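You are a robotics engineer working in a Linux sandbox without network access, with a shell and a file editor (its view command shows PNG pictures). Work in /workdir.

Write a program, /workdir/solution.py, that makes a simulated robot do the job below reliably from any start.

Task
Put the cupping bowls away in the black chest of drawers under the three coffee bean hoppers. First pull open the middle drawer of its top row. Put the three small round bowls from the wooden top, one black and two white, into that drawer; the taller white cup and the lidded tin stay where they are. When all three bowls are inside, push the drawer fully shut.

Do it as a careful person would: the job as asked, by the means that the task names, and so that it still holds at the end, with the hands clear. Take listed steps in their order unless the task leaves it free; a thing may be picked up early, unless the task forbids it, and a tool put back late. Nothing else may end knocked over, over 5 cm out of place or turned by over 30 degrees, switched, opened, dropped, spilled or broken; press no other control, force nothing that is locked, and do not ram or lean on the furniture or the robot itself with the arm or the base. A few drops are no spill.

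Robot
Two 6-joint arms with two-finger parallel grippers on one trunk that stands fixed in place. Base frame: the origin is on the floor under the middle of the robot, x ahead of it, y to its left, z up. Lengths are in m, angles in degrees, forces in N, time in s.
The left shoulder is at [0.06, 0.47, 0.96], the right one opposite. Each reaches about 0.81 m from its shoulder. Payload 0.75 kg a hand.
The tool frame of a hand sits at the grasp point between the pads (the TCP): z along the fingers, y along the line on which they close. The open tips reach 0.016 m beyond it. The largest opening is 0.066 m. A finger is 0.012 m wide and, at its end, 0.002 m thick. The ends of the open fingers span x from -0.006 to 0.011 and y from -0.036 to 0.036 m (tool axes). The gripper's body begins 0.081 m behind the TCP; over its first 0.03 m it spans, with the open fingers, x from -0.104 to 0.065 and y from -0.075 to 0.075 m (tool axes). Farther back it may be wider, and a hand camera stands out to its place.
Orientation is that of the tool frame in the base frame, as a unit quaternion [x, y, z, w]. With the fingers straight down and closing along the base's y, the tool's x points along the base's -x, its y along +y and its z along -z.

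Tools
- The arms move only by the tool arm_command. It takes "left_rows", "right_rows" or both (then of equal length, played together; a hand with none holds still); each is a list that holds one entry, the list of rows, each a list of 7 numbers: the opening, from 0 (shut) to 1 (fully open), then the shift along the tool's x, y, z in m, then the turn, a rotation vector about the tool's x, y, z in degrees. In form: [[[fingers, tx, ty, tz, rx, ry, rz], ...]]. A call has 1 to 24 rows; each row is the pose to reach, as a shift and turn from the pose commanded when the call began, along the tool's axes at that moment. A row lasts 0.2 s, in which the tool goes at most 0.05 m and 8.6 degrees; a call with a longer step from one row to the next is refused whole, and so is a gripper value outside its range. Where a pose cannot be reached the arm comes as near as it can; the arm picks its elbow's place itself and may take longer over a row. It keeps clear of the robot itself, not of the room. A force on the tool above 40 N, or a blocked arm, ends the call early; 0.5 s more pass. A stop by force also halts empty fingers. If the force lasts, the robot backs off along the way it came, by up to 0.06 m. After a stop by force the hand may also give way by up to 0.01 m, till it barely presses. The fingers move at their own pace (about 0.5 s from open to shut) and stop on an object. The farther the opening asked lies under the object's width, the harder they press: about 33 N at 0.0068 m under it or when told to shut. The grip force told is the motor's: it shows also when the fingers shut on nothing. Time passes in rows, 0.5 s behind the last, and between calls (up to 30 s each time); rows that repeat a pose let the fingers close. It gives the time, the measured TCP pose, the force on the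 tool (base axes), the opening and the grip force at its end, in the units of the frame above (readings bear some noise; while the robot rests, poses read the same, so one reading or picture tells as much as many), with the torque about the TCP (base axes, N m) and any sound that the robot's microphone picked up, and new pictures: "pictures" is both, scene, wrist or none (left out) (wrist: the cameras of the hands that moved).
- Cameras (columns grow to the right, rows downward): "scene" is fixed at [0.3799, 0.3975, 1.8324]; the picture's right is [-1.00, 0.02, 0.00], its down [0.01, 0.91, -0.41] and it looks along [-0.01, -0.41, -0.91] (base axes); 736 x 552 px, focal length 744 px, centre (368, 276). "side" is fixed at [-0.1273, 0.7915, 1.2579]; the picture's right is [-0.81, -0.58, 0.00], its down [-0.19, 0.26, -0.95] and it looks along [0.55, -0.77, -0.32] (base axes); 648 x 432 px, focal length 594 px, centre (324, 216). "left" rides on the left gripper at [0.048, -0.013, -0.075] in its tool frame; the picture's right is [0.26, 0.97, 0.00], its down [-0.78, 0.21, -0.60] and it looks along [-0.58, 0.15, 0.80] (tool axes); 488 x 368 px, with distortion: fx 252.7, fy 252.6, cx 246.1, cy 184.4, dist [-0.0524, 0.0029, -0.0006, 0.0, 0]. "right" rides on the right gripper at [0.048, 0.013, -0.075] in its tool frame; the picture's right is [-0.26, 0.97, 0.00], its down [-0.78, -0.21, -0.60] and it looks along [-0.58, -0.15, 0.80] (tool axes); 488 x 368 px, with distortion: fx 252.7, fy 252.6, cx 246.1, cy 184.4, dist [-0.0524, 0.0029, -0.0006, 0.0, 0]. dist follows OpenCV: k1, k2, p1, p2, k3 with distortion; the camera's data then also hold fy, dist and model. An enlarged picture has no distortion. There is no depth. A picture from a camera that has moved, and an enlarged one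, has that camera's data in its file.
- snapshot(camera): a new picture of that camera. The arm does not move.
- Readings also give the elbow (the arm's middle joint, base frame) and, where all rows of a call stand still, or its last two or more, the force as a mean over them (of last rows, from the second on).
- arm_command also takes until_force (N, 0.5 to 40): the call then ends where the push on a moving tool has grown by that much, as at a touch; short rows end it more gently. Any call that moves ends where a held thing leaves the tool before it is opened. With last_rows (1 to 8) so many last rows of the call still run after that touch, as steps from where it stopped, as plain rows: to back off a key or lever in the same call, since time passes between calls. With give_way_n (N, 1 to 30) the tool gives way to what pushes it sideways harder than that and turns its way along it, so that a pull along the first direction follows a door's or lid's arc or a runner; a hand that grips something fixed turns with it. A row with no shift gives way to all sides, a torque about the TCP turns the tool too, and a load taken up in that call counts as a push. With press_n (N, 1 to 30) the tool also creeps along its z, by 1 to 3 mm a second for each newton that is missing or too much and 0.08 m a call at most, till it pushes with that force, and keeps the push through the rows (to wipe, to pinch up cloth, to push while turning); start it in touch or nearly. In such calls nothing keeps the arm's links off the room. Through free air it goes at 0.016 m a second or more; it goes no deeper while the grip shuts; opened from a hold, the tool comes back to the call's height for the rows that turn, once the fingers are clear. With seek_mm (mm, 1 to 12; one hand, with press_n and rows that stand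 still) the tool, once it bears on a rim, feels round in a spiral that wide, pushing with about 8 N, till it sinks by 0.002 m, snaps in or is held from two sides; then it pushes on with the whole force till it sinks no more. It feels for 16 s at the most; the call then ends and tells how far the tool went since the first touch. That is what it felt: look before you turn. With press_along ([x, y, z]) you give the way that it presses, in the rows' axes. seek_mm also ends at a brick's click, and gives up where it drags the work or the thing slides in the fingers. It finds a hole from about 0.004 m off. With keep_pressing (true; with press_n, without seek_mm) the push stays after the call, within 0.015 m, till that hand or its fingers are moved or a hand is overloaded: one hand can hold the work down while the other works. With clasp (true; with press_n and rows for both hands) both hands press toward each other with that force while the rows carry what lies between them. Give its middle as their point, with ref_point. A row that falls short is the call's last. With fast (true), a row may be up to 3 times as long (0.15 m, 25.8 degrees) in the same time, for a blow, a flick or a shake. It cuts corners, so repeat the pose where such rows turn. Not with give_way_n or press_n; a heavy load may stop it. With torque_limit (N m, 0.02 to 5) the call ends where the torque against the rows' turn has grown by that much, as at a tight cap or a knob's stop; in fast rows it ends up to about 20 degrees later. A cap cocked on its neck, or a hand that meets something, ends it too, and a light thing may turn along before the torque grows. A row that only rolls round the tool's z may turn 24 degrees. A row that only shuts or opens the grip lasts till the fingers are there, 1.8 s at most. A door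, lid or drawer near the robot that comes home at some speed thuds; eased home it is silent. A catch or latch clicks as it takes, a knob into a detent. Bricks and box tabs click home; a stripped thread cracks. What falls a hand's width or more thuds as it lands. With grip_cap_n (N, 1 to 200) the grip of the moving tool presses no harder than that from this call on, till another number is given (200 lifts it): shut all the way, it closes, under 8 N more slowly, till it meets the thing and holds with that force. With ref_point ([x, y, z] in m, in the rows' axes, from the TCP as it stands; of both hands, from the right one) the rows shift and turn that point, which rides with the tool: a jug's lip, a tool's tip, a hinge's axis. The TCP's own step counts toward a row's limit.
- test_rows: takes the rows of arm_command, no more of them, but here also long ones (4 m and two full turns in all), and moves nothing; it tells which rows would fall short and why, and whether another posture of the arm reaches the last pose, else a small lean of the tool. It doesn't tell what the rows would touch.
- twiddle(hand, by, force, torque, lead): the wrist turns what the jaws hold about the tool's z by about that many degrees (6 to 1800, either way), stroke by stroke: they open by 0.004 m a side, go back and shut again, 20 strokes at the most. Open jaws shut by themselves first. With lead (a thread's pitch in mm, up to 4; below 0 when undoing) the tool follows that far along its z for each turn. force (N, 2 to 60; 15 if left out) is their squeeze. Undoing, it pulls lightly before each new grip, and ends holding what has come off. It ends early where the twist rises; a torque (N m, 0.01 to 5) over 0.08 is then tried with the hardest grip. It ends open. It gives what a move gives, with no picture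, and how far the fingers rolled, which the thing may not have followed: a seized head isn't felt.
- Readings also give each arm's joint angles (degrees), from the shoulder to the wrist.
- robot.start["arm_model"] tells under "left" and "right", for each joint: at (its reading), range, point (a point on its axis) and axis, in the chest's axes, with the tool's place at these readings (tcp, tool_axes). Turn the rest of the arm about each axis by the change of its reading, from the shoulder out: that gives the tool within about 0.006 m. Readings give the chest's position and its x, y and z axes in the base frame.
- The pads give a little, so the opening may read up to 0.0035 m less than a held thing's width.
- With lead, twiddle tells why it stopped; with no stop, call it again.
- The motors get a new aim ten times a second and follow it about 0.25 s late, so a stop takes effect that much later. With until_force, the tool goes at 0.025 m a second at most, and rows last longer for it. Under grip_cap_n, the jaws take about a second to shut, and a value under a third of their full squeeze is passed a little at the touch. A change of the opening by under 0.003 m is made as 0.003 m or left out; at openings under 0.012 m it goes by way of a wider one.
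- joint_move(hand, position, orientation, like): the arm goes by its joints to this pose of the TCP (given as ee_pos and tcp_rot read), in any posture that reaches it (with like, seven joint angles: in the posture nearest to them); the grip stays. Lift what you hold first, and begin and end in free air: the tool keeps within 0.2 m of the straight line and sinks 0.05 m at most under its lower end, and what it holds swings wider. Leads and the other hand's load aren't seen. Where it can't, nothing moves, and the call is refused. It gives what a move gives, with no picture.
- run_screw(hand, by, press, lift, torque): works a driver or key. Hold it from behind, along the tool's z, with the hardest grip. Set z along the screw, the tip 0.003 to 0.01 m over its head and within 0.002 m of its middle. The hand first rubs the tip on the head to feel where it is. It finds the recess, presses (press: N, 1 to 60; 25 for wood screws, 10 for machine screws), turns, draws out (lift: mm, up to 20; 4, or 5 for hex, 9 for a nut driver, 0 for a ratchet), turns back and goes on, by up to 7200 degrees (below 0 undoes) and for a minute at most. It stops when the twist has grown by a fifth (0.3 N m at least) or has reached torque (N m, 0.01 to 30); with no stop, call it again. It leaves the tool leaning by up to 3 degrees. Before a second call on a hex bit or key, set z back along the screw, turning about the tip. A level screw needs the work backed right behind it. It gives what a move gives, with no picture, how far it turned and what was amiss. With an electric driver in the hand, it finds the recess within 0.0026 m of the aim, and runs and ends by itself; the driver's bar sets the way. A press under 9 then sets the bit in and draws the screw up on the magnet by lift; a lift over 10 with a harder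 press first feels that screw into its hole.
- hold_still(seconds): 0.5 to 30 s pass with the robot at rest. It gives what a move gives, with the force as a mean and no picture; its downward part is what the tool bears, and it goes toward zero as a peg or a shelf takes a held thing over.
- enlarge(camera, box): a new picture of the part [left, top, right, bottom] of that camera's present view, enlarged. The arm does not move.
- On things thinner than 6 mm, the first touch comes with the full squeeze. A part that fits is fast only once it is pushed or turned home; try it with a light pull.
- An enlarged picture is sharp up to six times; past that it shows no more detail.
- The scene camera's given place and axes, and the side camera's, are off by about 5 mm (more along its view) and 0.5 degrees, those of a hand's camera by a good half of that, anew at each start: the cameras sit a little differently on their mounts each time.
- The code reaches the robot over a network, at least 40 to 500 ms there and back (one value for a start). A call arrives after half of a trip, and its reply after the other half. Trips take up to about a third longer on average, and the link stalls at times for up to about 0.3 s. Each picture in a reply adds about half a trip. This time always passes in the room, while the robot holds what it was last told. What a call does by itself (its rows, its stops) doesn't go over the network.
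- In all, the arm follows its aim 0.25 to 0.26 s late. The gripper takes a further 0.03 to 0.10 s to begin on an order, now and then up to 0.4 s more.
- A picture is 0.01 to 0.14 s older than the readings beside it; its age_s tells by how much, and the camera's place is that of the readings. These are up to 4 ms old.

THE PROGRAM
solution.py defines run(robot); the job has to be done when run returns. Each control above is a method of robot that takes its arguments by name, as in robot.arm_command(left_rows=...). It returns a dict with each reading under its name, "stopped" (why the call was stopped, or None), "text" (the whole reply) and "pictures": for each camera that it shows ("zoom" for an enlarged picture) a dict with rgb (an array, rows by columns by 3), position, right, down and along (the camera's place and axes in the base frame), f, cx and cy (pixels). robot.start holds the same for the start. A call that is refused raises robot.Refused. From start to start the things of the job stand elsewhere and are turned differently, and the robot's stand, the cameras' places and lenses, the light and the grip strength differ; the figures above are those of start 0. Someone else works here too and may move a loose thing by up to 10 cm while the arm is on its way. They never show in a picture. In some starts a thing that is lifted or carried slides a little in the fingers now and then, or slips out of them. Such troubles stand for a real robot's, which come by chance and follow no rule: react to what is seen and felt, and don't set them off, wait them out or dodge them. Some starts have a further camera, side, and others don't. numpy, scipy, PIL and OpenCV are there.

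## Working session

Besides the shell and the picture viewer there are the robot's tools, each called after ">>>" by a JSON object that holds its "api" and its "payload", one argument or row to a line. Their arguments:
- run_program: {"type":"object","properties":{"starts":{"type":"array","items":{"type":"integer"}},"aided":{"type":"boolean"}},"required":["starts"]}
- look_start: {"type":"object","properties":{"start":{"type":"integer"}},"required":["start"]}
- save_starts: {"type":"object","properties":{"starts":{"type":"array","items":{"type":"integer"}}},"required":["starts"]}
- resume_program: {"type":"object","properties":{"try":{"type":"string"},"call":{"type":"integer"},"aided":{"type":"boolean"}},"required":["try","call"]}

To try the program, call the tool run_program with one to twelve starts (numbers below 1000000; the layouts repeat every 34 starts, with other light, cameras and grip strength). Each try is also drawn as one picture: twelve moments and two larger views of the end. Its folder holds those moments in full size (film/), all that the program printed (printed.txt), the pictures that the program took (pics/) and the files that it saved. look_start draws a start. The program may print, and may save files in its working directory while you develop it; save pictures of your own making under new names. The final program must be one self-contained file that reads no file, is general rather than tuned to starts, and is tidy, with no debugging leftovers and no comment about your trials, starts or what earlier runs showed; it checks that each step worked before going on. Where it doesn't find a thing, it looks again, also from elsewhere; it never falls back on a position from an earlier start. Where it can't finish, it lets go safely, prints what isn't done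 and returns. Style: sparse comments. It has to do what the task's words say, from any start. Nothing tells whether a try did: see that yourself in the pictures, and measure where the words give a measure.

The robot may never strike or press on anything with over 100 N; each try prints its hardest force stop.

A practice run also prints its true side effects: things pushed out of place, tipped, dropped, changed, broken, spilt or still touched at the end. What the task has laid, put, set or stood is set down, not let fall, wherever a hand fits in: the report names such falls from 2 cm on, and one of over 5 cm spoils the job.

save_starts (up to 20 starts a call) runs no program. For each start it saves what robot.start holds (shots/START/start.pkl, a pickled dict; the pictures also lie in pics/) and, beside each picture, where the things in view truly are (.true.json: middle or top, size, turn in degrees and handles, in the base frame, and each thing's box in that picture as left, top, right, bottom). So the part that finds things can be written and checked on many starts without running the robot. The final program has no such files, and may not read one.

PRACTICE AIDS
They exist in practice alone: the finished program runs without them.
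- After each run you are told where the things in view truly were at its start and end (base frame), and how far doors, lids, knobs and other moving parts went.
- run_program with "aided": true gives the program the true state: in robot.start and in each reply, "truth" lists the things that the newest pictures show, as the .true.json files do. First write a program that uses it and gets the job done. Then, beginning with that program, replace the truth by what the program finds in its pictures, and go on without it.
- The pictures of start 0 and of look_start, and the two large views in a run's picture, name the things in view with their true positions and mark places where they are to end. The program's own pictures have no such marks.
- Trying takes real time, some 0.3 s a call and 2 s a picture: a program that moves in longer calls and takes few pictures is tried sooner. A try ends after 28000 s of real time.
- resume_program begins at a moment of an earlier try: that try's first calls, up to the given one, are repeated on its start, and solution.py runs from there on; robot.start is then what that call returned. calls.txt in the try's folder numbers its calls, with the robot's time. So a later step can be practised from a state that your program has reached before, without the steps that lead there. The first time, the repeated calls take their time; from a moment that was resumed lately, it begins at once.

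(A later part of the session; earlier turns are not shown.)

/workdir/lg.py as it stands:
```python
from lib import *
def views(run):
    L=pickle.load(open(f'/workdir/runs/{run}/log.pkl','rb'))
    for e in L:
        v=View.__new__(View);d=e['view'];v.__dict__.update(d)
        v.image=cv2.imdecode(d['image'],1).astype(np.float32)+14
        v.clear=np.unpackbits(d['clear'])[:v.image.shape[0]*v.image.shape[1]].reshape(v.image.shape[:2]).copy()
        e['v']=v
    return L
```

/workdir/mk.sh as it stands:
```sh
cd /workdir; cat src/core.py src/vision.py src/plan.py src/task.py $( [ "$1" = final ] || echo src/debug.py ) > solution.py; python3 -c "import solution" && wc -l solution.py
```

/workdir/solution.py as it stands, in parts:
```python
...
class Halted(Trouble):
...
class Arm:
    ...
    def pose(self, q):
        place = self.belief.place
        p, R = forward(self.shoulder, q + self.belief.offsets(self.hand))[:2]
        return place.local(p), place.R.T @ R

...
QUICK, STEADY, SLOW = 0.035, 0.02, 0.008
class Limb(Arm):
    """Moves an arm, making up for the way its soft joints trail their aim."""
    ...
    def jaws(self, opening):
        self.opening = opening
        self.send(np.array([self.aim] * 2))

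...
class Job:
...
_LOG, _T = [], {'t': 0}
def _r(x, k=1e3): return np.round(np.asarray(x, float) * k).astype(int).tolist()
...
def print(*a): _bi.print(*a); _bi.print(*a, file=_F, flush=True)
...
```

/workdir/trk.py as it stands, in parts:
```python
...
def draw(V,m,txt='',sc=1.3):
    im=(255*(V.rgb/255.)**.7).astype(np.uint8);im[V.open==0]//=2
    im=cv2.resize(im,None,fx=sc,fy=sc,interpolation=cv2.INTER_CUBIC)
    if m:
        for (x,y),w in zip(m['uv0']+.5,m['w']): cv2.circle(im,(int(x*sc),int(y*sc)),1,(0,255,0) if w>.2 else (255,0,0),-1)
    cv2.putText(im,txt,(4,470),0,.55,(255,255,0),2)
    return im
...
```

>>> {"api": "run_program", "payload": {
  "starts": [2041,2043,2067,2069,2073,2040,2047,2048,2064,2046,2044,2050]
}}

```text
start 2041: the program ran to its end; ended at 284 s after 127 calls; force stops 0; side effects: none; picture: runs/025_start2041/film.png
truly, at the start (base frame, m): top spare lid drawer middle [0.522, 0.501, 0.754], slid to 0.0 (shut 0.0, open 0.218); cupping bowl middle [0.687, 0.241, 0.93], turned -109.0 degrees; cupping bowl middle [0.545, 0.374, 0.93], turned 135.0 degrees; cupping bowl middle [0.725, 0.371, 0.93], turned 135.0 degrees; kenya bean bin lever middle [0.482, 0.572, 1.166], turned to -0.0 degrees (shut 0.0, open 50.0); decaf bean bin lever middle [0.63, 0.424, 1.166], turned to -0.0 degrees (shut 0.0, open 50.0); brazil bean bin lever middle [0.333, 0.721, 1.166], turned to -0.0 degrees (shut 0.0, open 50.0)
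truly, at the end (base frame, m): top spare lid drawer middle [0.522, 0.501, 0.754], slid to -0.0 (shut 0.0, open 0.218); cupping bowl middle [0.558, 0.46, 0.726], turned -153.0 degrees; cupping bowl middle [0.59, 0.562, 0.726], turned 139.0 degrees; cupping bowl middle [0.487, 0.549, 0.726], turned -81.0 degrees; kenya bean bin lever middle [0.482, 0.572, 1.166], turned to -0.0 degrees (shut 0.0, open 50.0); brazil bean bin lever middle [0.333, 0.721, 1.166], turned to -0.0 degrees (shut 0.0, open 50.0); bean cup middle [0.311, 0.778, 0.955], turned 135.0 degrees; decaf bean bin lever middle [0.63, 0.424, 1.166], turned to -0.0 degrees (shut 0.0, open 50.0); kenya bean bin hopper lid middle [0.471, 0.641, 1.466], turned to -0.0 degrees (shut 0.0, open 100.0); top napkin drawer middle [0.31, 0.713, 0.754], slid to 0.0 (shut 0.0, open 0.218)
truly, parts that move: top spare lid drawer slides from 0 (shut) to 218 (open) mm: 0 at the start, 0 to 218.4 on the way, -0 at the end; kenya bean bin lever turns from 0 (shut) to 50 (open) degrees: -0 at the start, -0 to -0 on the way, -0 at the end; decaf bean bin lever turns from 0 (shut) to 50 (open) degrees: -0 at the start, -0 to -0 on the way, -0 at the end; brazil bean bin lever turns from 0 (shut) to 50 (open) degrees: -0 at the start, -0 to -0 on the way, -0 at the end; kenya bean bin hopper lid turns from 0 (shut) to 100 (open) degrees: -0 at the start, -0 to -0 on the way, -0 at the end; top napkin drawer slides from 0 (shut) to 218 (open) mm: 0 at the start, 0 to 0 on the way, 0 at the end; decaf bean bin hopper lid turns from 0 (shut) to 100 (open) degrees: -0 at the start, -0 to -0 on the way, -0 at the end; top sachet drawer slides from 0 (shut) to 218 (open) mm: 0 at the start, 0 to 0 on the way, 0 at the end
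Done: the three bowls are in the drawer and it is shut.
cpu 78 looks 35 MB 227

start 2043: the program ran to its end; ended at 459 s after 207 calls; force stops 0; side effects: none; picture: runs/025_start2043/film.png
truly, at the start (base frame, m): top spare lid drawer middle [0.623, 0.185, 0.754], slid to 0.0 (shut 0.0, open 0.218); cupping bowl middle [0.542, -0.131, 0.93], turned 18.0 degrees; cupping bowl middle [0.55, 0.035, 0.93], turned 90.0 degrees; cupping bowl middle [0.675, -0.095, 0.93], turned 90.0 degrees; decaf bean bin lever middle [0.645, 0.054, 1.166], turned to -0.0 degrees (shut 0.0, open 50.0); kenya bean bin lever middle [0.645, 0.264, 1.166], turned to -0.0 degrees (shut 0.0, open 50.0)
truly, at the end (base frame, m): top spare lid drawer middle [0.623, 0.185, 0.754], slid to -0.0 (shut 0.0, open 0.218); cupping bowl middle [0.63, 0.137, 0.726], turned -43.0 degrees; cupping bowl middle [0.713, 0.181, 0.726], turned 97.0 degrees; cupping bowl middle [0.625, 0.242, 0.726], turned -100.0 degrees; kenya bean bin lever middle [0.645, 0.264, 1.166], turned to -0.0 degrees (shut 0.0, open 50.0)
truly, parts that move: top spare lid drawer slides from 0 (shut) to 218 (open) mm: 0 at the start, 0 to 218.4 on the way, -0 at the end; decaf bean bin lever turns from 0 (shut) to 50 (open) degrees: -0 at the start, -0 to -0 on the way, -0 at the end; kenya bean bin lever turns from 0 (shut) to 50 (open) degrees: -0 at the start, -0 to -0 on the way, -0 at the end; decaf bean bin hopper lid turns from 0 (shut) to 100 (open) degrees: -0 at the start, -0 to -0 on the way, -0 at the end; top sachet drawer slides from 0 (shut) to 218 (open) mm: 0 at the start, 0 to 0 on the way, 0 at the end; second spare lid drawer slides from 0 (shut) to 218 (open)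 mm: 0 at the start, 0 to 0 on the way, 0 at the end; top napkin drawer slides from 0 (shut) to 218 (open) mm: 0 at the start, 0 to 0 on the way, 0 at the end; second napkin drawer slides from 0 (shut) to 218 (open) mm: 0 at the start, 0 to 0 on the way, 0 at the end
Done: the three bowls are in the drawer and it is shut.
cpu 125 looks 53 MB 277

start 2067: the program ran to its end; ended at 423 s after 194 calls; force stops 0; side effects: none; picture: runs/025_start2067/film.png
truly, at the start (base frame, m): top spare lid drawer middle [0.623, 0.285, 0.754], slid to 0.0 (shut 0.0, open 0.218); cupping bowl middle [0.57, 0.06, 0.93], turned 90.0 degrees; cupping bowl middle [0.55, 0.18, 0.93], turned 90.0 degrees; cupping bowl middle [0.653, -0.066, 0.93], turned 46.0 degrees; decaf bean bin lever middle [0.645, 0.154, 1.166], turned to -0.0 degrees (shut 0.0, open 50.0); kenya bean bin lever middle [0.645, 0.364, 1.166], turned to -0.0 degrees (shut 0.0, open 50.0)
truly, at the end (base frame, m): top spare lid drawer middle [0.623, 0.285, 0.754], slid to -0.0 (shut 0.0, open 0.218); cupping bowl middle [0.623, 0.232, 0.726], turned 20.0 degrees; cupping bowl middle [0.709, 0.286, 0.726], turned 103.0 degrees; cupping bowl middle [0.616, 0.347, 0.726], turned -135.0 degrees; kenya bean bin lever middle [0.645, 0.364, 1.166], turned to -0.0 degrees (shut 0.0, open 50.0)
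truly, parts that move: top spare lid drawer slides from 0 (shut) to 218 (open) mm: 0 at the start, 0 to 218.4 on the way, -0 at the end; decaf bean bin lever turns from 0 (shut) to 50 (open) degrees: -0 at the start, -0 to -0 on the way, -0 at the end; kenya bean bin lever turns from 0 (shut) to 50 (open) degrees: -0 at the start, -0 to -0 on the way, -0 at the end; top sachet drawer slides from 0 (shut) to 218 (open) mm: 0 at the start, 0 to 0 on the way, 0 at the end; second spare lid drawer slides from 0 (shut) to 218 (open) mm: 0 at the start, 0 to 0 on the way, 0 at the end; top napkin drawer slides from 0 (shut) to 218 (open) mm: 0 at the start, 0 to 0 on the way, 0 at the end; second napkin drawer slides from 0 (shut) to 218 (open) mm: 0 at the start, 0 to 0 on the way, 0 at the end; second sachet drawer slides from 0 (shut) to 218 (open) mm: 0 at the start, 0 to 0 on the way, 0 at the end
Done: the three bowls are in the drawer and it is shut.
cpu 105 looks 47 MB 275

start 2069: the program ran to its end; ended at 394 s after 180 calls; force stops 0; side effects: none; picture: runs/025_start2069/film.png
truly, at the start (base frame, m): top spare lid drawer middle [0.673, 0.335, 0.754], slid to 0.0 (shut 0.0, open 0.218); cupping bowl middle [0.62, 0.042, 0.93], turned 90.0 degrees; cupping bowl middle [0.6, 0.162, 0.93], turned 90.0 degrees; cupping bowl middle [0.66, -0.074, 0.93], turned 94.0 degrees; decaf bean bin lever middle [0.695, 0.204, 1.166], turned to -0.0 degrees (shut 0.0, open 50.0); kenya bean bin lever middle [0.695, 0.414, 1.166], turned to -0.0 degrees (shut 0.0, open 50.0)
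truly, at the end (base frame, m): top spare lid drawer middle [0.673, 0.335, 0.754], slid to -0.0 (shut 0.0, open 0.218); cupping bowl middle [0.682, 0.395, 0.726], turned -97.0 degrees; cupping bowl middle [0.77, 0.341, 0.726], turned 135.0 degrees; cupping bowl middle [0.675, 0.273, 0.726], turned 36.0 degrees
truly, parts that move: top spare lid drawer slides from 0 (shut) to 218 (open) mm: 0 at the start, 0 to 218.4 on the way, -0 at the end; decaf bean bin lever turns from 0 (shut) to 50 (open) degrees: -0 at the start, -0 to -0 on the way, -0 at the end; kenya bean bin lever turns from 0 (shut) to 50 (open) degrees: -0 at the start, -0 to -0 on the way, -0 at the end; brazil bean bin lever turns from 0 (shut) to 50 (open) degrees: -0 at the start, -0 to -0 on the way, -0 at the end; decaf bean bin hopper lid turns from 0 (shut) to 100 (open) degrees: -0 at the start, -0 to -0 on the way, -0 at the end; top sachet drawer slides from 0 (shut) to 218 (open) mm: 0 at the start, 0 to 0 on the way, 0 at the end; second spare lid drawer slides from 0 (shut) to 218 (open) mm: 0 at the start, 0 to 0 on the way, 0 at the end; top napkin drawer slides from 0 (shut) to 218 (open) mm: 0 at the start, 0 to 0 on the way, 0 at the end
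Done: the three bowls are in the drawer and it is shut.
cpu 94 looks 43 MB 277

start 2073: the program ran to its end; ended at 537 s after 229 calls; force stops 0; side effects: none; picture: runs/025_start2073/film.png
truly, at the start (base frame, m): top spare lid drawer middle [0.623, 0.285, 0.754], slid to 0.0 (shut 0.0, open 0.218); cupping bowl middle [0.546, -0.1, 0.93], turned 35.0 degrees; cupping bowl middle [0.55, 0.143, 0.93], turned 90.0 degrees; cupping bowl middle [0.589, 0.027, 0.93], turned -87.0 degrees; decaf bean bin lever middle [0.645, 0.154, 1.166], turned to -0.0 degrees (shut 0.0, open 50.0); kenya bean bin lever middle [0.645, 0.364, 1.166], turned to -0.0 degrees (shut 0.0, open 50.0)
truly, at the end (base frame, m): top spare lid drawer middle [0.623, 0.285, 0.754], slid to -0.0 (shut 0.0, open 0.218); cupping bowl middle [0.629, 0.239, 0.726], turned -3.0 degrees; cupping bowl middle [0.722, 0.293, 0.726], turned 144.0 degrees; cupping bowl middle [0.631, 0.339, 0.726], turned 60.0 degrees; brazil bean bin lever middle [0.645, 0.574, 1.166], turned to -0.0 degrees (shut 0.0, open 50.0); kenya bean bin lever middle [0.645, 0.364, 1.166], turned to -0.0 degrees (shut 0.0, open 50.0)
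truly, parts that move: top spare lid drawer slides from 0 (shut) to 218 (open) mm: 0 at the start, 0 to 218.4 on the way, -0 at the end; decaf bean bin lever turns from 0 (shut) to 50 (open) degrees: -0 at the start, -0 to -0 on the way, -0 at the end; kenya bean bin lever turns from 0 (shut) to 50 (open) degrees: -0 at the start, -0 to -0 on the way, -0 at the end; brazil bean bin lever turns from 0 (shut) to 50 (open) degrees: -0 at the start, -0 to -0 on the way, -0 at the end; decaf bean bin hopper lid turns from 0 (shut) to 100 (open) degrees: -0 at the start, -0 to -0 on the way, -0 at the end; top sachet drawer slides from 0 (shut) to 218 (open) mm: 0 at the start, 0 to 0 on the way, 0 at the end; second spare lid drawer slides from 0 (shut) to 218 (open) mm: 0 at the start, 0 to 0 on the way, 0 at the end; top napkin drawer slides from 0 (shut) to 218 (open) mm: 0 at the start, 0 to 0 on the way, 0 at the end
Trying again: the left arm was halted: stopped in row 7 (left hand): the held thing left the tool; the commanded pose is now the measured one
Done: the three bowls are in the drawer and it is shut.
cpu 133 looks 53 MB 274

start 2040: the program ran to its end; ended at 400 s after 188 calls; force stops 0; side effects: none; picture: runs/025_start2040/film.png
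truly, at the start (base frame, m): top spare lid drawer middle [0.573, 0.235, 0.754], slid to 0.0 (shut 0.0, open 0.218); cupping bowl middle [0.48, -0.07, 0.93], turned 162.0 degrees; cupping bowl middle [0.5, 0.066, 0.93], turned 90.0 degrees; cupping bowl middle [0.625, -0.064, 0.93], turned 90.0 degrees; decaf bean bin lever middle [0.595, 0.104, 1.166], turned to -0.0 degrees (shut 0.0, open 50.0); kenya bean bin lever middle [0.595, 0.314, 1.166], turned to -0.0 degrees (shut 0.0, open 50.0); brazil bean bin lever middle [0.595, 0.524, 1.166], turned to -0.0 degrees (shut 0.0, open 50.0)
truly, at the end (base frame, m): top spare lid drawer middle [0.573, 0.235, 0.754], slid to -0.0 (shut 0.0, open 0.218); cupping bowl middle [0.588, 0.287, 0.726], turned -30.0 degrees; cupping bowl middle [0.67, 0.234, 0.726], turned 140.0 degrees; cupping bowl middle [0.57, 0.185, 0.726], turned 65.0 degrees; brazil bean bin lever middle [0.595, 0.524, 1.166], turned to -0.0 degrees (shut 0.0, open 50.0); kenya bean bin lever middle [0.595, 0.314, 1.166], turned to -0.0 degrees (shut 0.0, open 50.0); bean cup middle [0.62, 0.58, 0.955], turned 90.0 degrees
truly, parts that move: top spare lid drawer slides from 0 (shut) to 218 (open) mm: 0 at the start, 0 to 218.4 on the way, -0 at the end; decaf bean bin lever turns from 0 (shut) to 50 (open) degrees: -0 at the start, -0 to -0 on the way, -0 at the end; kenya bean bin lever turns from 0 (shut) to 50 (open) degrees: -0 at the start, -0 to -0 on the way, -0 at the end; brazil bean bin lever turns from 0 (shut) to 50 (open) degrees: -0 at the start, -0 to -0 on the way, -0 at the end; decaf bean bin hopper lid turns from 0 (shut) to 100 (open) degrees: -0 at the start, -0 to -0 on the way, -0 at the end; top sachet drawer slides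 from 0 (shut) to 218 (open) mm: 0 at the start, 0 to 0 on the way, 0 at the end; second spare lid drawer slides from 0 (shut) to 218 (open) mm: 0 at the start, 0 to 0 on the way, 0 at the end; top napkin drawer slides from 0 (shut) to 218 (open) mm: 0 at the start, 0 to 0 on the way, 0 at the end
Done: the three bowls are in the drawer and it is shut.
cpu 106 looks 47 MB 274

start 2047: the program ran to its end; ended at 552 s after 218 calls; force stops 1, the hardest at 40 N; side effects: none; picture: runs/025_start2047/film.png
truly, at the start (base frame, m): top spare lid drawer middle [0.573, 0.135, 0.754], slid to 0.0 (shut 0.0, open 0.218); cupping bowl middle [0.486, -0.132, 0.93], turned -113.0 degrees; cupping bowl middle [0.5, 0.014, 0.93], turned 90.0 degrees; cupping bowl middle [0.732, -0.202, 0.93], turned 18.0 degrees; decaf bean bin lever middle [0.595, 0.004, 1.166], turned to -0.0 degrees (shut 0.0, open 50.0); kenya bean bin lever middle [0.595, 0.214, 1.166], turned to -0.0 degrees (shut 0.0, open 50.0); brazil bean bin lever middle [0.595, 0.424, 1.166], turned to -0.0 degrees (shut 0.0, open 50.0)
truly, at the end (base frame, m): top spare lid drawer middle [0.573, 0.135, 0.754], slid to -0.0 (shut 0.0, open 0.218); cupping bowl middle [0.579, 0.188, 0.726], turned 109.0 degrees; cupping bowl middle [0.688, 0.12, 0.726], turned 91.0 degrees; cupping bowl middle [0.578, 0.071, 0.726], turned -40.0 degrees; brazil bean bin lever middle [0.595, 0.424, 1.166], turned to -0.0 degrees (shut 0.0, open 50.0); locker door ten middle [0.201, 0.823, 1.208], turned to 0.0 degrees (shut 0.0, open 95.0); locker door fourteen middle [0.201, 0.823, 0.982], turned to 0.0 degrees (shut 0.0, open 95.0); locker door eleven middle [0.401, 0.823, 1.208],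 turned to 0.0 degrees (shut 0.0, open 95.0); locker door fifteen middle [0.401, 0.823, 0.982], turned to 0.0 degrees (shut 0.0, open 95.0); bean cup middle [0.62, 0.48, 0.955], turned 90.0 degrees; kenya bean bin lever middle [0.595, 0.214, 1.166], turned to -0.0 degrees (shut 0.0, open 50.0); locker door nine middle [0.001, 0.823, 1.208], turned to 0.0 degrees (shut 0.0, open 95.0)
truly, parts that move: top spare lid drawer slides from 0 (shut) to 218 (open) mm: 0 at the start, 0 to 218.4 on the way, -0 at the end; decaf bean bin lever turns from 0 (shut) to 50 (open) degrees: -0 at the start, -0 to -0 on the way, -0 at the end; kenya bean bin lever turns from 0 (shut) to 50 (open) degrees: -0 at the start, -0 to -0 on the way, -0 at the end; brazil bean bin lever turns from 0 (shut) to 50 (open) degrees: -0 at the start, -0 to -0 on the way, -0 at the end; locker door ten turns from 0 (shut) to 95 (open) degrees: 0 at the start, 0 to 0 on the way, 0 at the end; locker door fourteen turns from 0 (shut) to 95 (open) degrees: 0 at the start, 0 to 0 on the way, 0 at the end; locker door eleven turns from 0 (shut) to 95 (open) degrees: 0 at the start, 0 to 0 on the way, 0 at the end; locker door fifteen turns from 0 (shut) to 95 (open) degrees: 0 at the start, 0 to 0 on the way, 0 at the end
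Done: the three bowls are in the drawer and it is shut.
cpu 136 looks 55 MB 282

start 2048: the program ran to its end; ended at 530 s after 212 calls; force stops 0; side effects: none; picture: runs/025_start2048/film.png
truly, at the start (base frame, m): top spare lid drawer middle [0.573, 0.235, 0.754], slid to 0.0 (shut 0.0, open 0.218); cupping bowl middle [0.527, -0.111, 0.93], turned -42.0 degrees; cupping bowl middle [0.5, 0.044, 0.93], turned 90.0 degrees; cupping bowl middle [0.689, -0.181, 0.93], turned -176.0 degrees; decaf bean bin lever middle [0.595, 0.104, 1.166], turned to -0.0 degrees (shut 0.0, open 50.0); kenya bean bin lever middle [0.595, 0.314, 1.166], turned to -0.0 degrees (shut 0.0, open 50.0)
truly, at the end (base frame, m): top spare lid drawer middle [0.573, 0.235, 0.754], slid to -0.0 (shut 0.0, open 0.218); cupping bowl middle [0.566, 0.292, 0.726], turned 121.0 degrees; cupping bowl middle [0.677, 0.244, 0.726], turned 141.0 degrees; cupping bowl middle [0.585, 0.189, 0.726], turned -169.0 degrees; brazil bean bin lever middle [0.595, 0.524, 1.166], turned to -0.0 degrees (shut 0.0, open 50.0); kenya bean bin lever middle [0.595, 0.314, 1.166], turned to -0.0 degrees (shut 0.0, open 50.0); bean cup middle [0.62, 0.58, 0.955], turned 90.0 degrees
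truly, parts that move: top spare lid drawer slides from 0 (shut) to 218 (open) mm: 0 at the start, 0 to 218.4 on the way, -0 at the end; decaf bean bin lever turns from 0 (shut) to 50 (open) degrees: -0 at the start, -0 to -0 on the way, -0 at the end; kenya bean bin lever turns from 0 (shut) to 50 (open) degrees: -0 at the start, -0 to -0 on the way, -0 at the end; brazil bean bin lever turns from 0 (shut) to 50 (open) degrees: -0 at the start, -0 to -0 on the way, -0 at the end; decaf bean bin hopper lid turns from 0 (shut) to 100 (open) degrees: -0 at the start, -0 to -0 on the way, -0 at the end; second spare lid drawer slides from 0 (shut) to 218 (open) mm: 0 at the start, 0 to 0 on the way, 0 at the end; top sachet drawer slides from 0 (shut) to 218 (open) mm: 0 at the start, 0 to 0 on the way, 0 at the end; top napkin drawer slides from 0 (shut) to 218 (open) mm: 0 at the start, 0 to 0 on the way, 0 at the end
Done: the three bowls are in the drawer and it is shut.
cpu 134 looks 55 MB 277

start 2064: the program ran to its end; ended at 544 s after 228 calls; force stops 0; side effects: none; picture: runs/025_start2064/film.png
truly, at the start (base frame, m): top spare lid drawer middle [0.573, 0.135, 0.754], slid to 0.0 (shut 0.0, open 0.218); cupping bowl middle [0.506, -0.226, 0.93], turned -160.0 degrees; cupping bowl middle [0.5, 0.015, 0.93], turned 90.0 degrees; cupping bowl middle [0.703, -0.223, 0.93], turned -9.0 degrees; decaf bean bin lever middle [0.595, 0.004, 1.166], turned to -0.0 degrees (shut 0.0, open 50.0); kenya bean bin lever middle [0.595, 0.214, 1.166], turned to -0.0 degrees (shut 0.0, open 50.0)
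truly, at the end (base frame, m): top spare lid drawer middle [0.573, 0.135, 0.754], slid to -0.0 (shut 0.0, open 0.218); cupping bowl middle [0.579, 0.083, 0.726], turned 166.0 degrees; cupping bowl middle [0.669, 0.134, 0.726], turned 98.0 degrees; cupping bowl middle [0.577, 0.19, 0.726], turned -140.0 degrees; brazil bean bin lever middle [0.595, 0.424, 1.166], turned to -0.0 degrees (shut 0.0, open 50.0); locker door ten middle [0.201, 0.823, 1.208], turned to 0.0 degrees (shut 0.0, open 95.0); locker door fourteen middle [0.201, 0.823, 0.982], turned to 0.0 degrees (shut 0.0, open 95.0); locker door eleven middle [0.401, 0.823, 1.208], turned to 0.0 degrees (shut 0.0, open 95.0); bean cup middle [0.62, 0.48, 0.955], turned 90.0 degrees; locker door fifteen middle [0.401, 0.823, 0.982], turned to 0.0 degrees (shut 0.0, open 95.0); kenya bean bin lever middle [0.595, 0.214, 1.166], turned to -0.0 degrees (shut 0.0, open 50.0); locker door nine middle [0.001, 0.823, 1.208], turned to 0.0 degrees (shut 0.0, open 95.0)
truly, parts that move: top spare lid drawer slides from 0 (shut) to 218 (open) mm: 0 at the start, 0 to 218.4 on the way, -0 at the end; decaf bean bin lever turns from 0 (shut) to 50 (open) degrees: -0 at the start, -0 to -0 on the way, -0 at the end; kenya bean bin lever turns from 0 (shut) to 50 (open) degrees: -0 at the start, -0 to -0 on the way, -0 at the end; brazil bean bin lever turns from 0 (shut) to 50 (open) degrees: -0 at the start, -0 to -0 on the way, -0 at the end; locker door ten turns from 0 (shut) to 95 (open) degrees: 0 at the start, 0 to 0 on the way, 0 at the end; locker door fourteen turns from 0 (shut) to 95 (open) degrees: 0 at the start, 0 to 0 on the way, 0 at the end; locker door eleven turns from 0 (shut) to 95 (open) degrees: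 0 at the start, 0 to 0 on the way, 0 at the end; locker door fifteen turns from 0 (shut) to 95 (open) degrees: 0 at the start, 0 to 0 on the way, 0 at the end
Trying again: the bowl is no longer where it was seen
Done: the three bowls are in the drawer and it is shut.
cpu 153 looks 60 MB 279

start 2046: the program ran to its end; ended at 466 s after 202 calls; force stops 0; side effects: none; picture: runs/025_start2046/film.png
truly, at the start (base frame, m): top spare lid drawer middle [0.573, 0.235, 0.754], slid to 0.0 (shut 0.0, open 0.218); cupping bowl middle [0.498, -0.165, 0.93], turned 46.0 degrees; cupping bowl middle [0.496, 0.014, 0.93], turned -3.0 degrees; cupping bowl middle [0.624, -0.131, 0.93], turned 89.0 degrees; decaf bean bin lever middle [0.595, 0.104, 1.166], turned to -0.0 degrees (shut 0.0, open 50.0); kenya bean bin lever middle [0.595, 0.314, 1.166], turned to -0.0 degrees (shut 0.0, open 50.0)
truly, at the end (base frame, m): top spare lid drawer middle [0.573, 0.235, 0.754], slid to -0.0 (shut 0.0, open 0.218); cupping bowl middle [0.572, 0.171, 0.726], turned -10.0 degrees; cupping bowl middle [0.672, 0.231, 0.726], turned 4.0 degrees; cupping bowl middle [0.576, 0.289, 0.726], turned -95.0 degrees; brazil bean bin lever middle [0.595, 0.524, 1.166], turned to -0.0 degrees (shut 0.0, open 50.0); kenya bean bin lever middle [0.595, 0.314, 1.166], turned to -0.0 degrees (shut 0.0, open 50.0); bean cup middle [0.62, 0.58, 0.955], turned 90.0 degrees
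truly, parts that move: top spare lid drawer slides from 0 (shut) to 218 (open) mm: 0 at the start, 0 to 218.4 on the way, -0 at the end; decaf bean bin lever turns from 0 (shut) to 50 (open) degrees: -0 at the start, -0 to -0 on the way, -0 at the end; kenya bean bin lever turns from 0 (shut) to 50 (open) degrees: -0 at the start, -0 to -0 on the way, -0 at the end; brazil bean bin lever turns from 0 (shut) to 50 (open) degrees: -0 at the start, -0 to -0 on the way, -0 at the end; decaf bean bin hopper lid turns from 0 (shut) to 100 (open) degrees: -0 at the start, -0 to -0 on the way, -0 at the end; top sachet drawer slides from 0 (shut) to 218 (open) mm: 0 at the start, 0 to 0 on the way, 0 at the end; second spare lid drawer slides from 0 (shut) to 218 (open) mm: 0 at the start, 0 to 0 on the way, 0 at the end; top napkin drawer slides from 0 (shut) to 218 (open) mm: 0 at the start, 0 to 0 on the way, 0 at the end
Done: the three bowls are in the drawer and it is shut.
cpu 134 looks 55 MB 277

start 2044: the program ran to its end; ended at 508 s after 212 calls; force stops 0; side effects: none; picture: runs/025_start2044/film.png
truly, at the start (base frame, m): top spare lid drawer middle [0.573, 0.135, 0.754], slid to 0.0 (shut 0.0, open 0.218); cupping bowl middle [0.52, -0.093, 0.93], turned 90.0 degrees; cupping bowl middle [0.5, 0.027, 0.93], turned 90.0 degrees; cupping bowl middle [0.6, -0.219, 0.93], turned 98.0 degrees; kenya bean bin lever middle [0.595, 0.214, 1.166], turned to -0.0 degrees (shut 0.0, open 50.0); decaf bean bin lever middle [0.595, 0.004, 1.166], turned to -0.0 degrees (shut 0.0, open 50.0); brazil bean bin lever middle [0.595, 0.424, 1.166], turned to -0.0 degrees (shut 0.0, open 50.0)
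truly, at the end (base frame, m): top spare lid drawer middle [0.573, 0.135, 0.754], slid to -0.0 (shut 0.0, open 0.218); cupping bowl middle [0.57, 0.192, 0.726], turned -92.0 degrees; cupping bowl middle [0.672, 0.142, 0.726], turned -176.0 degrees; cupping bowl middle [0.582, 0.079, 0.726], turned 31.0 degrees; brazil bean bin lever middle [0.595, 0.424, 1.166], turned to -0.0 degrees (shut 0.0, open 50.0); locker door ten middle [0.201, 0.823, 1.208], turned to 0.0 degrees (shut 0.0, open 95.0); locker door fourteen middle [0.201, 0.823, 0.982], turned to 0.0 degrees (shut 0.0, open 95.0); locker door eleven middle [0.401, 0.823, 1.208], turned to 0.0 degrees (shut 0.0, open 95.0); locker door fifteen middle [0.401, 0.823, 0.982], turned to 0.0 degrees (shut 0.0, open 95.0); bean cup middle [0.62, 0.48, 0.955], turned 90.0 degrees; kenya bean bin lever middle [0.595, 0.214, 1.166], turned to -0.0 degrees (shut 0.0, open 50.0); locker door nine middle [0.001, 0.823, 1.208], turned to 0.0 degrees (shut 0.0, open 95.0)
truly, parts that move: top spare lid drawer slides from 0 (shut) to 218 (open) mm: 0 at the start, 0 to 218.4 on the way, -0 at the end; kenya bean bin lever turns from 0 (shut) to 50 (open) degrees: -0 at the start, -0 to -0 on the way, -0 at the end; decaf bean bin lever turns from 0 (shut) to 50 (open) degrees: -0 at the start, -0 to -0 on the way, -0 at the end; brazil bean bin lever turns from 0 (shut) to 50 (open) degrees: -0 at the start, -0 to -0 on the way, -0 at the end; locker door ten turns from 0 (shut) to 95 (open) degrees: 0 at the start, 0 to 0 on the way, 0 at the end; locker door fourteen turns from 0 (shut) to 95 (open) degrees: 0 at the start, 0 to 0 on the way, 0 at the end; locker door eleven turns from 0 (shut) to 95 (open) degrees: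 0 at the start, 0 to 0 on the way, 0 at the end; locker door fifteen turns from 0 (shut) to 95 (open) degrees: 0 at the start, 0 to 0 on the way, 0 at the end
Trying again: the bowl is no longer where it was seen
Done: the three bowls are in the drawer and it is shut.
cpu 147 looks 59 MB 276

start 2050: the program ran to its end; ended at 312 s after 148 calls; force stops 0; side effects: none; picture: runs/025_start2050/film.png
truly, at the start (base frame, m): top spare lid drawer middle [0.642, -0.239, 0.754], slid to 0.0 (shut 0.0, open 0.218); cupping bowl middle [0.424, -0.382, 0.93], turned 45.0 degrees; cupping bowl middle [0.495, -0.283, 0.93], turned 45.0 degrees; cupping bowl middle [0.491, -0.463, 0.93], turned 45.0 degrees; decaf bean bin lever middle [0.565, -0.347, 1.166], turned to -0.0 degrees (shut 0.0, open 50.0); refill tin lid middle [0.587, -0.516, 1.025], turned -135.0 degrees; refill tin middle [0.587, -0.516, 0.955], turned -135.0 degrees; top sachet drawer middle [0.43, -0.451, 0.754], slid to 0.0 (shut 0.0, open 0.218); locker door thirteen middle [0.724, 0.652, 0.982], turned to 0.0 degrees (shut 0.0, open 95.0)
truly, at the end (base frame, m): top spare lid drawer middle [0.642, -0.239, 0.754], slid to -0.0 (shut 0.0, open 0.218); cupping bowl middle [0.657, -0.315, 0.726], turned 27.0 degrees; cupping bowl middle [0.761, -0.3, 0.726], turned 81.0 degrees; cupping bowl middle [0.684, -0.203, 0.726], turned 115.0 degrees; decaf bean bin lever middle [0.565, -0.347, 1.166], turned to -0.0 degrees (shut 0.0, open 50.0); refill tin lid middle [0.587, -0.516, 1.025], turned -135.0 degrees; refill tin middle [0.587, -0.516, 0.955], turned -135.0 degrees; top sachet drawer middle [0.43, -0.451, 0.754], slid to 0.0 (shut 0.0, open 0.218)
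truly, parts that move: top spare lid drawer slides from 0 (shut) to 218 (open) mm: 0 at the start, 0 to 218.4 on the way, -0 at the end; decaf bean bin lever turns from 0 (shut) to 50 (open) degrees: -0 at the start, -0 to -0 on the way, -0 at the end; top sachet drawer slides from 0 (shut) to 218 (open) mm: 0 at the start, 0 to 0 on the way, 0 at the end; locker door thirteen turns from 0 (shut) to 95 (open) degrees: 0 at the start, 0 to 0 on the way, 0 at the end; kenya bean bin lever turns from 0 (shut) to 50 (open) degrees: -0 at the start, -0 to -0 on the way, -0 at the end; brazil bean bin lever turns from 0 (shut) to 50 (open) degrees: -0 at the start, -0 to -0 on the way, -0 at the end; decaf bean bin hopper lid turns from 0 (shut) to 100 (open) degrees: -0 at the start, -0 to -0 on the way, -0 at the end; second spare lid drawer slides from 0 (shut) to 218 (open) mm: 0 at the start, 0 to 0 on the way, 0 at the end
Done: the three bowls are in the drawer and it is shut.
cpu 74 looks 35 MB 220
```

```bash
cd /workdir; grep -B9 "mv.*left the tool" runs/025_start2073/log.txt | sed 's/; the comm.*//; s/lead \[[^]]*\]//' | cut -c1-160 | grep -v look; grep -A60 "mv.*left the tool" runs/025_start2073/log.txt | grep -E "bowls \[|stowed" | head -3 | cut -c1-120; echo; grep -B4 -A2 "passed its limit" runs/025_start2047/log.txt | sed 's/(the readings.*//; s/lead \[[^]]*\]//' | cut -c1-170; grep -B12 "mv.*left the tool" runs/017_start113/log.txt | sed 's/; the comm.*//; s/lead \[[^]]*\]//' | cut -c1-150 | grep -E "grip|jaws|left the|STOW|SET"
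```

```text
 230.6    mv l at [93, -219, 958] err [1, -2, 1] [0, 0, 0] F [14, -14, 3] w 40  el 62 
 231.9    jaws 0.0 w 0.0049
 233.6    mv l at [93, -218, 972] err [1, -1, -10] [1, 1, 0] F [-2, 1, -11] w 5  el 59 
 234.8    mv l at [92, -216, 979] err [0, 1, -3] [0, 0, 0] F [22, -22, -2] w 5  el 60 
 234.8     grip sc 22 tilt 35 lean -10 centre [2, -45, 2]
 234.8 STOW 1
 234.8    route ends [26, 35] ('gap', 18, 'len', 336) [-35, 10, 95, 10, 85, 158]
 240.0    anchor left  
 240.0    mv l at [45, -110, 1022] err [146, -111, 47] [39, -6, -161] F [5, -2, -1] w 0  el 85 stopped in row 7 (left hand): the held thing left the tool
 252.7  bowls [[68, -149], [61, -386]] tin [288, -243] base [[547, 140], [541, -97]]

 402.6   look 40 right sc 6 chg [0, 4, -1] [2, 0, 2] pulled 217 place [428, 139] 0.4 off [-1, -8, 7, 23, -5, -20]
 402.6 SET_DOWN right
 402.6    route ends [25, 18] ('gap', 18, 'len', 432) [40, 36, 65, 28, 37, -25]
 406.1    anchor right  
 406.1    mv r at [318, -388, 953] err [225, -247, -29] [7, 6, -60] F [-13, -3, -2] w 6  el 39 stopped in row 3 (right hand): the force on the tool passed its limit at 40
 415.7    mv r at [94, -143, 978] err [1, -2, -4] [-1, 0, 0] F [-17, -15, -3] w 6  el 65 
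 415.7     grip sc -7 tilt 48 lean 11 centre [0, 43, 3]grep: runs/017_start113/log.txt: No such file or directory
```

```bash
cd /workdir; cat > drop_harness.txt <<'EOF'

_move = Limb.move
def _dropping(self, path, pace, within=None):
    if self.grip and pace == STEADY and _T.get('step') == 'stow' and _T.setdefault('drops', 0) < 3:
        _T['n'] = _T.get('n', 0) + 1
        p, R = self.pose(np.array(path)); c = p + R @ self.grip.p
        ok = np.flatnonzero(c[:, 0] < -0.02)
        if len(ok) > 2 and _T['n'] > 1:
            k = ok[int(np.random.default_rng(int(abs(self.q[0]) * 1e6)).random() * 0.7 * len(ok))]
            _move(self, path[:k + 1], pace); _T['drops'] += 1
            print('HARNESS drop at', _r(c[k])); self.jaws(0.5); self.jaws(0.0)
            raise Halted('dropped')
    return _move(self, path, pace, within)
Limb.move = _dropping
_ach = Job.achieve
Job.achieve = lambda s, step, tries: _ach(s, step, min(tries, 7))
EOF
sh mk.sh; cat drop_harness.txt >> solution.py; python3 -c "import solution"
```

```text
1645 solution.py
```

>>> {"api": "run_program", "payload": {
  "starts": [10,1,13,19]
}}

```text
start 10: the program ran to its end; ended at 328 s after 148 calls; force stops 0; side effects: none; picture: runs/026_start10/film.png
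truly, at the start (base frame, m): top spare lid drawer middle [0.642, -0.239, 0.754], slid to 0.0 (shut 0.0, open 0.218); cupping bowl middle [0.424, -0.382, 0.93], turned 45.0 degrees; cupping bowl middle [0.495, -0.283, 0.93], turned 45.0 degrees; cupping bowl middle [0.491, -0.463, 0.93], turned 45.0 degrees; decaf bean bin lever middle [0.565, -0.347, 1.166], turned to -0.0 degrees (shut 0.0, open 50.0); refill tin lid middle [0.587, -0.516, 1.025], turned -135.0 degrees; refill tin middle [0.587, -0.516, 0.955], turned -135.0 degrees; top sachet drawer middle [0.43, -0.451, 0.754], slid to 0.0 (shut 0.0, open 0.218); locker door thirteen middle [0.724, 0.652, 0.982], turned to 0.0 degrees (shut 0.0, open 95.0)
truly, at the end (base frame, m): top spare lid drawer middle [0.642, -0.239, 0.754], slid to -0.0 (shut 0.0, open 0.218); cupping bowl middle [0.701, -0.223, 0.736], turned -152.0 degrees; cupping bowl middle [0.725, -0.303, 0.726], turned 47.0 degrees; cupping bowl middle [0.634, -0.343, 0.736], turned 130.0 degrees; decaf bean bin lever middle [0.565, -0.347, 1.166], turned to -0.0 degrees (shut 0.0, open 50.0); refill tin lid middle [0.587, -0.516, 1.025], turned -135.0 degrees; refill tin middle [0.587, -0.516, 0.955], turned -135.0 degrees; top sachet drawer middle [0.43, -0.451, 0.754], slid to 0.0 (shut 0.0, open 0.218)
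truly, parts that move: top spare lid drawer slides from 0 (shut) to 218 (open) mm: 0 at the start, 0 to 218.4 on the way, -0 at the end; decaf bean bin lever turns from 0 (shut) to 50 (open) degrees: -0 at the start, -0 to -0 on the way, -0 at the end; top sachet drawer slides from 0 (shut) to 218 (open) mm: 0 at the start, 0 to 0 on the way, 0 at the end; locker door thirteen turns from 0 (shut) to 95 (open) degrees: 0 at the start, 0 to 0 on the way, 0 at the end; kenya bean bin lever turns from 0 (shut) to 50 (open) degrees: -0 at the start, -0 to -0 on the way, -0 at the end; brazil bean bin lever turns from 0 (shut) to 50 (open) degrees: -0 at the start, -0 to -0 on the way, -0 at the end; decaf bean bin hopper lid turns from 0 (shut) to 100 (open) degrees: -0 at the start, -0 to -0 on the way, -0 at the end; second spare lid drawer slides from 0 (shut) to 218 (open) mm: 0 at the start, 0 to 0 on the way, 0 at the end
HARNESS drop at [-39, -16, 992]
Trying again: dropped
HARNESS drop at [-70, -86, 1001]
Trying again: dropped
Done: the three bowls are in the drawer and it is shut.
cpu 113 looks 41 MB 291

start 1: the program ran to its end; ended at 385 s after 167 calls; force stops 0; side effects: none; picture: runs/026_start1/film.png
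truly, at the start (base frame, m): top spare lid drawer middle [0.522, 0.501, 0.754], slid to 0.0 (shut 0.0, open 0.218); cupping bowl middle [0.687, 0.241, 0.93], turned -109.0 degrees; cupping bowl middle [0.545, 0.374, 0.93], turned 135.0 degrees; cupping bowl middle [0.725, 0.371, 0.93], turned 135.0 degrees; kenya bean bin lever middle [0.482, 0.572, 1.166], turned to -0.0 degrees (shut 0.0, open 50.0); brazil bean bin lever middle [0.333, 0.721, 1.166], turned to -0.0 degrees (shut 0.0, open 50.0); decaf bean bin lever middle [0.63, 0.424, 1.166], turned to -0.0 degrees (shut 0.0, open 50.0); bean cup middle [0.311, 0.778, 0.955], turned 135.0 degrees
truly, at the end (base frame, m): top spare lid drawer middle [0.522, 0.501, 0.754], slid to -0.0 (shut 0.0, open 0.218); cupping bowl middle [0.604, 0.484, 0.726], turned -152.0 degrees; cupping bowl middle [0.581, 0.583, 0.726], turned 162.0 degrees; cupping bowl middle [0.488, 0.56, 0.748], turned 102.0 degrees; kenya bean bin lever middle [0.482, 0.572, 1.166], turned to -0.0 degrees (shut 0.0, open 50.0); brazil bean bin lever middle [0.333, 0.721, 1.166], turned to -0.0 degrees (shut 0.0, open 50.0); bean cup middle [0.311, 0.778, 0.955], turned 135.0 degrees; decaf bean bin lever middle [0.63, 0.424, 1.166], turned to -0.0 degrees (shut 0.0, open 50.0); kenya bean bin hopper lid middle [0.471, 0.641, 1.466], turned to -0.0 degrees (shut 0.0, open 100.0)
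truly, parts that move: top spare lid drawer slides from 0 (shut) to 218 (open) mm: 0 at the start, 0 to 218.4 on the way, -0 at the end; kenya bean bin lever turns from 0 (shut) to 50 (open) degrees: -0 at the start, -0 to -0 on the way, -0 at the end; brazil bean bin lever turns from 0 (shut) to 50 (open) degrees: -0 at the start, -0 to -0 on the way, -0 at the end; decaf bean bin lever turns from 0 (shut) to 50 (open) degrees: -0 at the start, -0 to -0 on the way, -0 at the end; kenya bean bin hopper lid turns from 0 (shut) to 100 (open) degrees: -0 at the start, -0 to -0 on the way, -0 at the end; top napkin drawer slides from 0 (shut) to 218 (open) mm: 0 at the start, 0 to 0 on the way, 0 at the end; decaf bean bin hopper lid turns from 0 (shut) to 100 (open) degrees: -0 at the start, -0 to -0 on the way, -0 at the end; top sachet drawer slides from 0 (shut) to 218 (open) mm: 0 at the start, 0 to 0 on the way, 0 at the end
HARNESS drop at [-43, -70, 990]
Trying again: dropped
HARNESS drop at [-80, -40, 992]
Trying again: dropped
Done: the three bowls are in the drawer and it is shut.
cpu 135 looks 47 MB 296

start 13: the program ran to its end; ended at 363 s after 145 calls; force stops 0; side effects: none; picture: runs/026_start13/film.png
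truly, at the start (base frame, m): top spare lid drawer middle [0.713, -0.381, 0.754], slid to 0.0 (shut 0.0, open 0.218); cupping bowl middle [0.382, -0.62, 0.93], turned -123.0 degrees; cupping bowl middle [0.528, -0.6, 0.93], turned -41.0 degrees; cupping bowl middle [0.459, -0.707, 0.93], turned 45.0 degrees; decaf bean bin lever middle [0.636, -0.489, 1.166], turned to -0.0 degrees (shut 0.0, open 50.0); locker door nine middle [0.795, 0.51, 1.208], turned to 0.0 degrees (shut 0.0, open 95.0); locker door thirteen middle [0.795, 0.51, 0.982], turned to 0.0 degrees (shut 0.0, open 95.0)
truly, at the end (base frame, m): top spare lid drawer middle [0.713, -0.381, 0.754], slid to -0.0 (shut 0.0, open 0.218); cupping bowl middle [0.721, -0.407, 0.726], turned -10.0 degrees; cupping bowl middle [0.796, -0.458, 0.726], turned -11.0 degrees; cupping bowl middle [0.796, -0.357, 0.735], turned -80.0 degrees; decaf bean bin lever middle [0.636, -0.489, 1.166], turned to -0.0 degrees (shut 0.0, open 50.0); refill tin lid middle [0.555, -0.76, 1.025], turned -135.0 degrees
truly, parts that move: top spare lid drawer slides from 0 (shut) to 218 (open) mm: 0 at the start, 0 to 218.4 on the way, -0 at the end; decaf bean bin lever turns from 0 (shut) to 50 (open) degrees: -0 at the start, -0 to -0 on the way, -0 at the end; locker door nine turns from 0 (shut) to 95 (open) degrees: 0 at the start, 0 to 0 on the way, 0 at the end; locker door thirteen turns from 0 (shut) to 95 (open) degrees: 0 at the start, 0 to 0 on the way, 0 at the end; kenya bean bin lever turns from 0 (shut) to 50 (open) degrees: -0 at the start, -0 to -0 on the way, -0 at the end; brazil bean bin lever turns from 0 (shut) to 50 (open) degrees: -0 at the start, -0 to -0 on the way, -0 at the end; top sachet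 drawer slides from 0 (shut) to 218 (open) mm: 0 at the start, 0 to 0 on the way, 0 at the end; second spare lid drawer slides from 0 (shut) to 218 (open) mm: 0 at the start, 0 to 0 on the way, 0 at the end
Trying again: the bowl is no longer where it was seen
HARNESS drop at [-37, -2, 990]
Trying again: dropped
HARNESS drop at [-36, -35, 998]
Trying again: dropped
Done: the three bowls are in the drawer and it is shut.
cpu 125 looks 45 MB 292

start 19: the program ran to its end; ended at 374 s after 170 calls; force stops 0; side effects: none; picture: runs/026_start19/film.png
truly, at the start (base frame, m): top spare lid drawer middle [0.642, -0.169, 0.754], slid to 0.0 (shut 0.0, open 0.218); cupping bowl middle [0.472, -0.363, 0.93], turned -129.0 degrees; cupping bowl middle [0.492, -0.215, 0.93], turned 45.0 degrees; cupping bowl middle [0.361, -0.42, 0.93], turned -60.0 degrees; decaf bean bin lever middle [0.565, -0.277, 1.166], turned to -0.0 degrees (shut 0.0, open 50.0); refill tin lid middle [0.584, -0.448, 1.025], turned -135.0 degrees; refill tin middle [0.584, -0.448, 0.955], turned -135.0 degrees; top sachet drawer middle [0.43, -0.381, 0.754], slid to 0.0 (shut 0.0, open 0.218); kenya bean bin lever middle [0.713, -0.128, 1.166], turned to -0.0 degrees (shut 0.0, open 50.0); locker door nine middle [0.724, 0.722, 1.208], turned to 0.0 degrees (shut 0.0, open 95.0); locker door thirteen middle [0.724, 0.722, 0.982], turned to 0.0 degrees (shut 0.0, open 95.0)
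truly, at the end (base frame, m): top spare lid drawer middle [0.642, -0.169, 0.754], slid to -0.0 (shut 0.0, open 0.218); cupping bowl middle [0.643, -0.147, 0.726], turned 124.0 degrees; cupping bowl middle [0.727, -0.241, 0.726], turned 57.0 degrees; cupping bowl middle [0.608, -0.228, 0.726], turned 149.0 degrees; refill tin lid middle [0.584, -0.448, 1.025], turned -135.0 degrees; decaf bean bin lever middle [0.565, -0.277, 1.166], turned to -0.0 degrees (shut 0.0, open 50.0); refill tin middle [0.584, -0.448, 0.955], turned -135.0 degrees; top sachet drawer middle [0.43, -0.381, 0.754], slid to 0.0 (shut 0.0, open 0.218)
truly, parts that move: top spare lid drawer slides from 0 (shut) to 218 (open) mm: 0 at the start, 0 to 218.4 on the way, -0 at the end; decaf bean bin lever turns from 0 (shut) to 50 (open) degrees: -0 at the start, -0 to -0 on the way, -0 at the end; top sachet drawer slides from 0 (shut) to 218 (open) mm: 0 at the start, 0 to 0 on the way, 0 at the end; kenya bean bin lever turns from 0 (shut) to 50 (open) degrees: -0 at the start, -0 to -0 on the way, -0 at the end; locker door nine turns from 0 (shut) to 95 (open) degrees: 0 at the start, 0 to 0 on the way, 0 at the end; locker door thirteen turns from 0 (shut) to 95 (open) degrees: 0 at the start, 0 to 0 on the way, 0 at the end; brazil bean bin lever turns from 0 (shut) to 50 (open) degrees: -0 at the start, -0 to -0 on the way, -0 at the end; decaf bean bin hopper lid turns from 0 (shut) to 100 (open) degrees: -0 at the start, -0 to -0 on the way, -0 at the end
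HARNESS drop at [-41, -100, 987]
Trying again: dropped
HARNESS drop at [-34, -112, 977]
Trying again: dropped
Done: the three bowls are in the drawer and it is shut.
cpu 130 looks 43 MB 291
```

```bash
cd /workdir; for s in 10 1 13 19; do echo == $s; grep -E "HARNESS|stowed \[|bowls \[" runs/026_start$s/log.txt | cut -c1-100 | sed 's/ tin.*//' | tail -7; done
cat > t19.py <<'EOF'
from lg import *
ims=[]
for s in (10,1,13,19):
    L=views(f'026_start{s}')
    E=[e for e in L if e['step']=='inspect_drawer' and e['hand']]
    e=E[-1];ims.append(draw(e['v'],txt=str(s)))
cv2.imwrite('view/drops.png',np.vstack([np.hstack(ims[:2]),np.hstack(ims[2:])])[...,::-1])
EOF
python3 t19.py
```

```text
== 10
 141.3  bowls [[87, -255], [190, -264]]
HARNESS drop at [-39, -16, 992]
 208.8  bowls [[190, -265]]
 215.8  stowed [[6, 12], [-65, 67]]
HARNESS drop at [-70, -86, 1001]
 277.5  bowls []
 284.4  stowed [[6, 12], [-65, 67], [-16, -74]]
== 1
HARNESS drop at [-43, -70, 990]
 214.6  bowls [[190, -235]]
 220.9  stowed [[6, 14], [-42, -69]]
 275.1  bowls [[59, -200]]
HARNESS drop at [-80, -40, 992]
 342.7  bowls []
 349.0  stowed [[-43, -69], [6, 13], [-88, 64]]
== 13
 161.2  bowls [[75, -401], [190, -408]]
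HARNESS drop at [-37, -2, 990]
 235.3  bowls [[190, -408]]
 243.2  stowed [[1, 5], [-94, -42]]
HARNESS drop at [-36, -35, 998]
 311.2  bowls []
 319.7  stowed [[-47, 71], [7, 0], [-101, -31]]
== 19
 151.3  bowls [[156, -257], [116, -376]]
HARNESS drop at [-41, -100, 987]
 226.3  bowls [[117, -378]]
 232.5  stowed [[15, 6], [-118, -1]]
HARNESS drop at [-34, -112, 977]
 308.3  bowls []
 314.2  stowed [[15, 6], [-77, -66], [-116, 12]]
```

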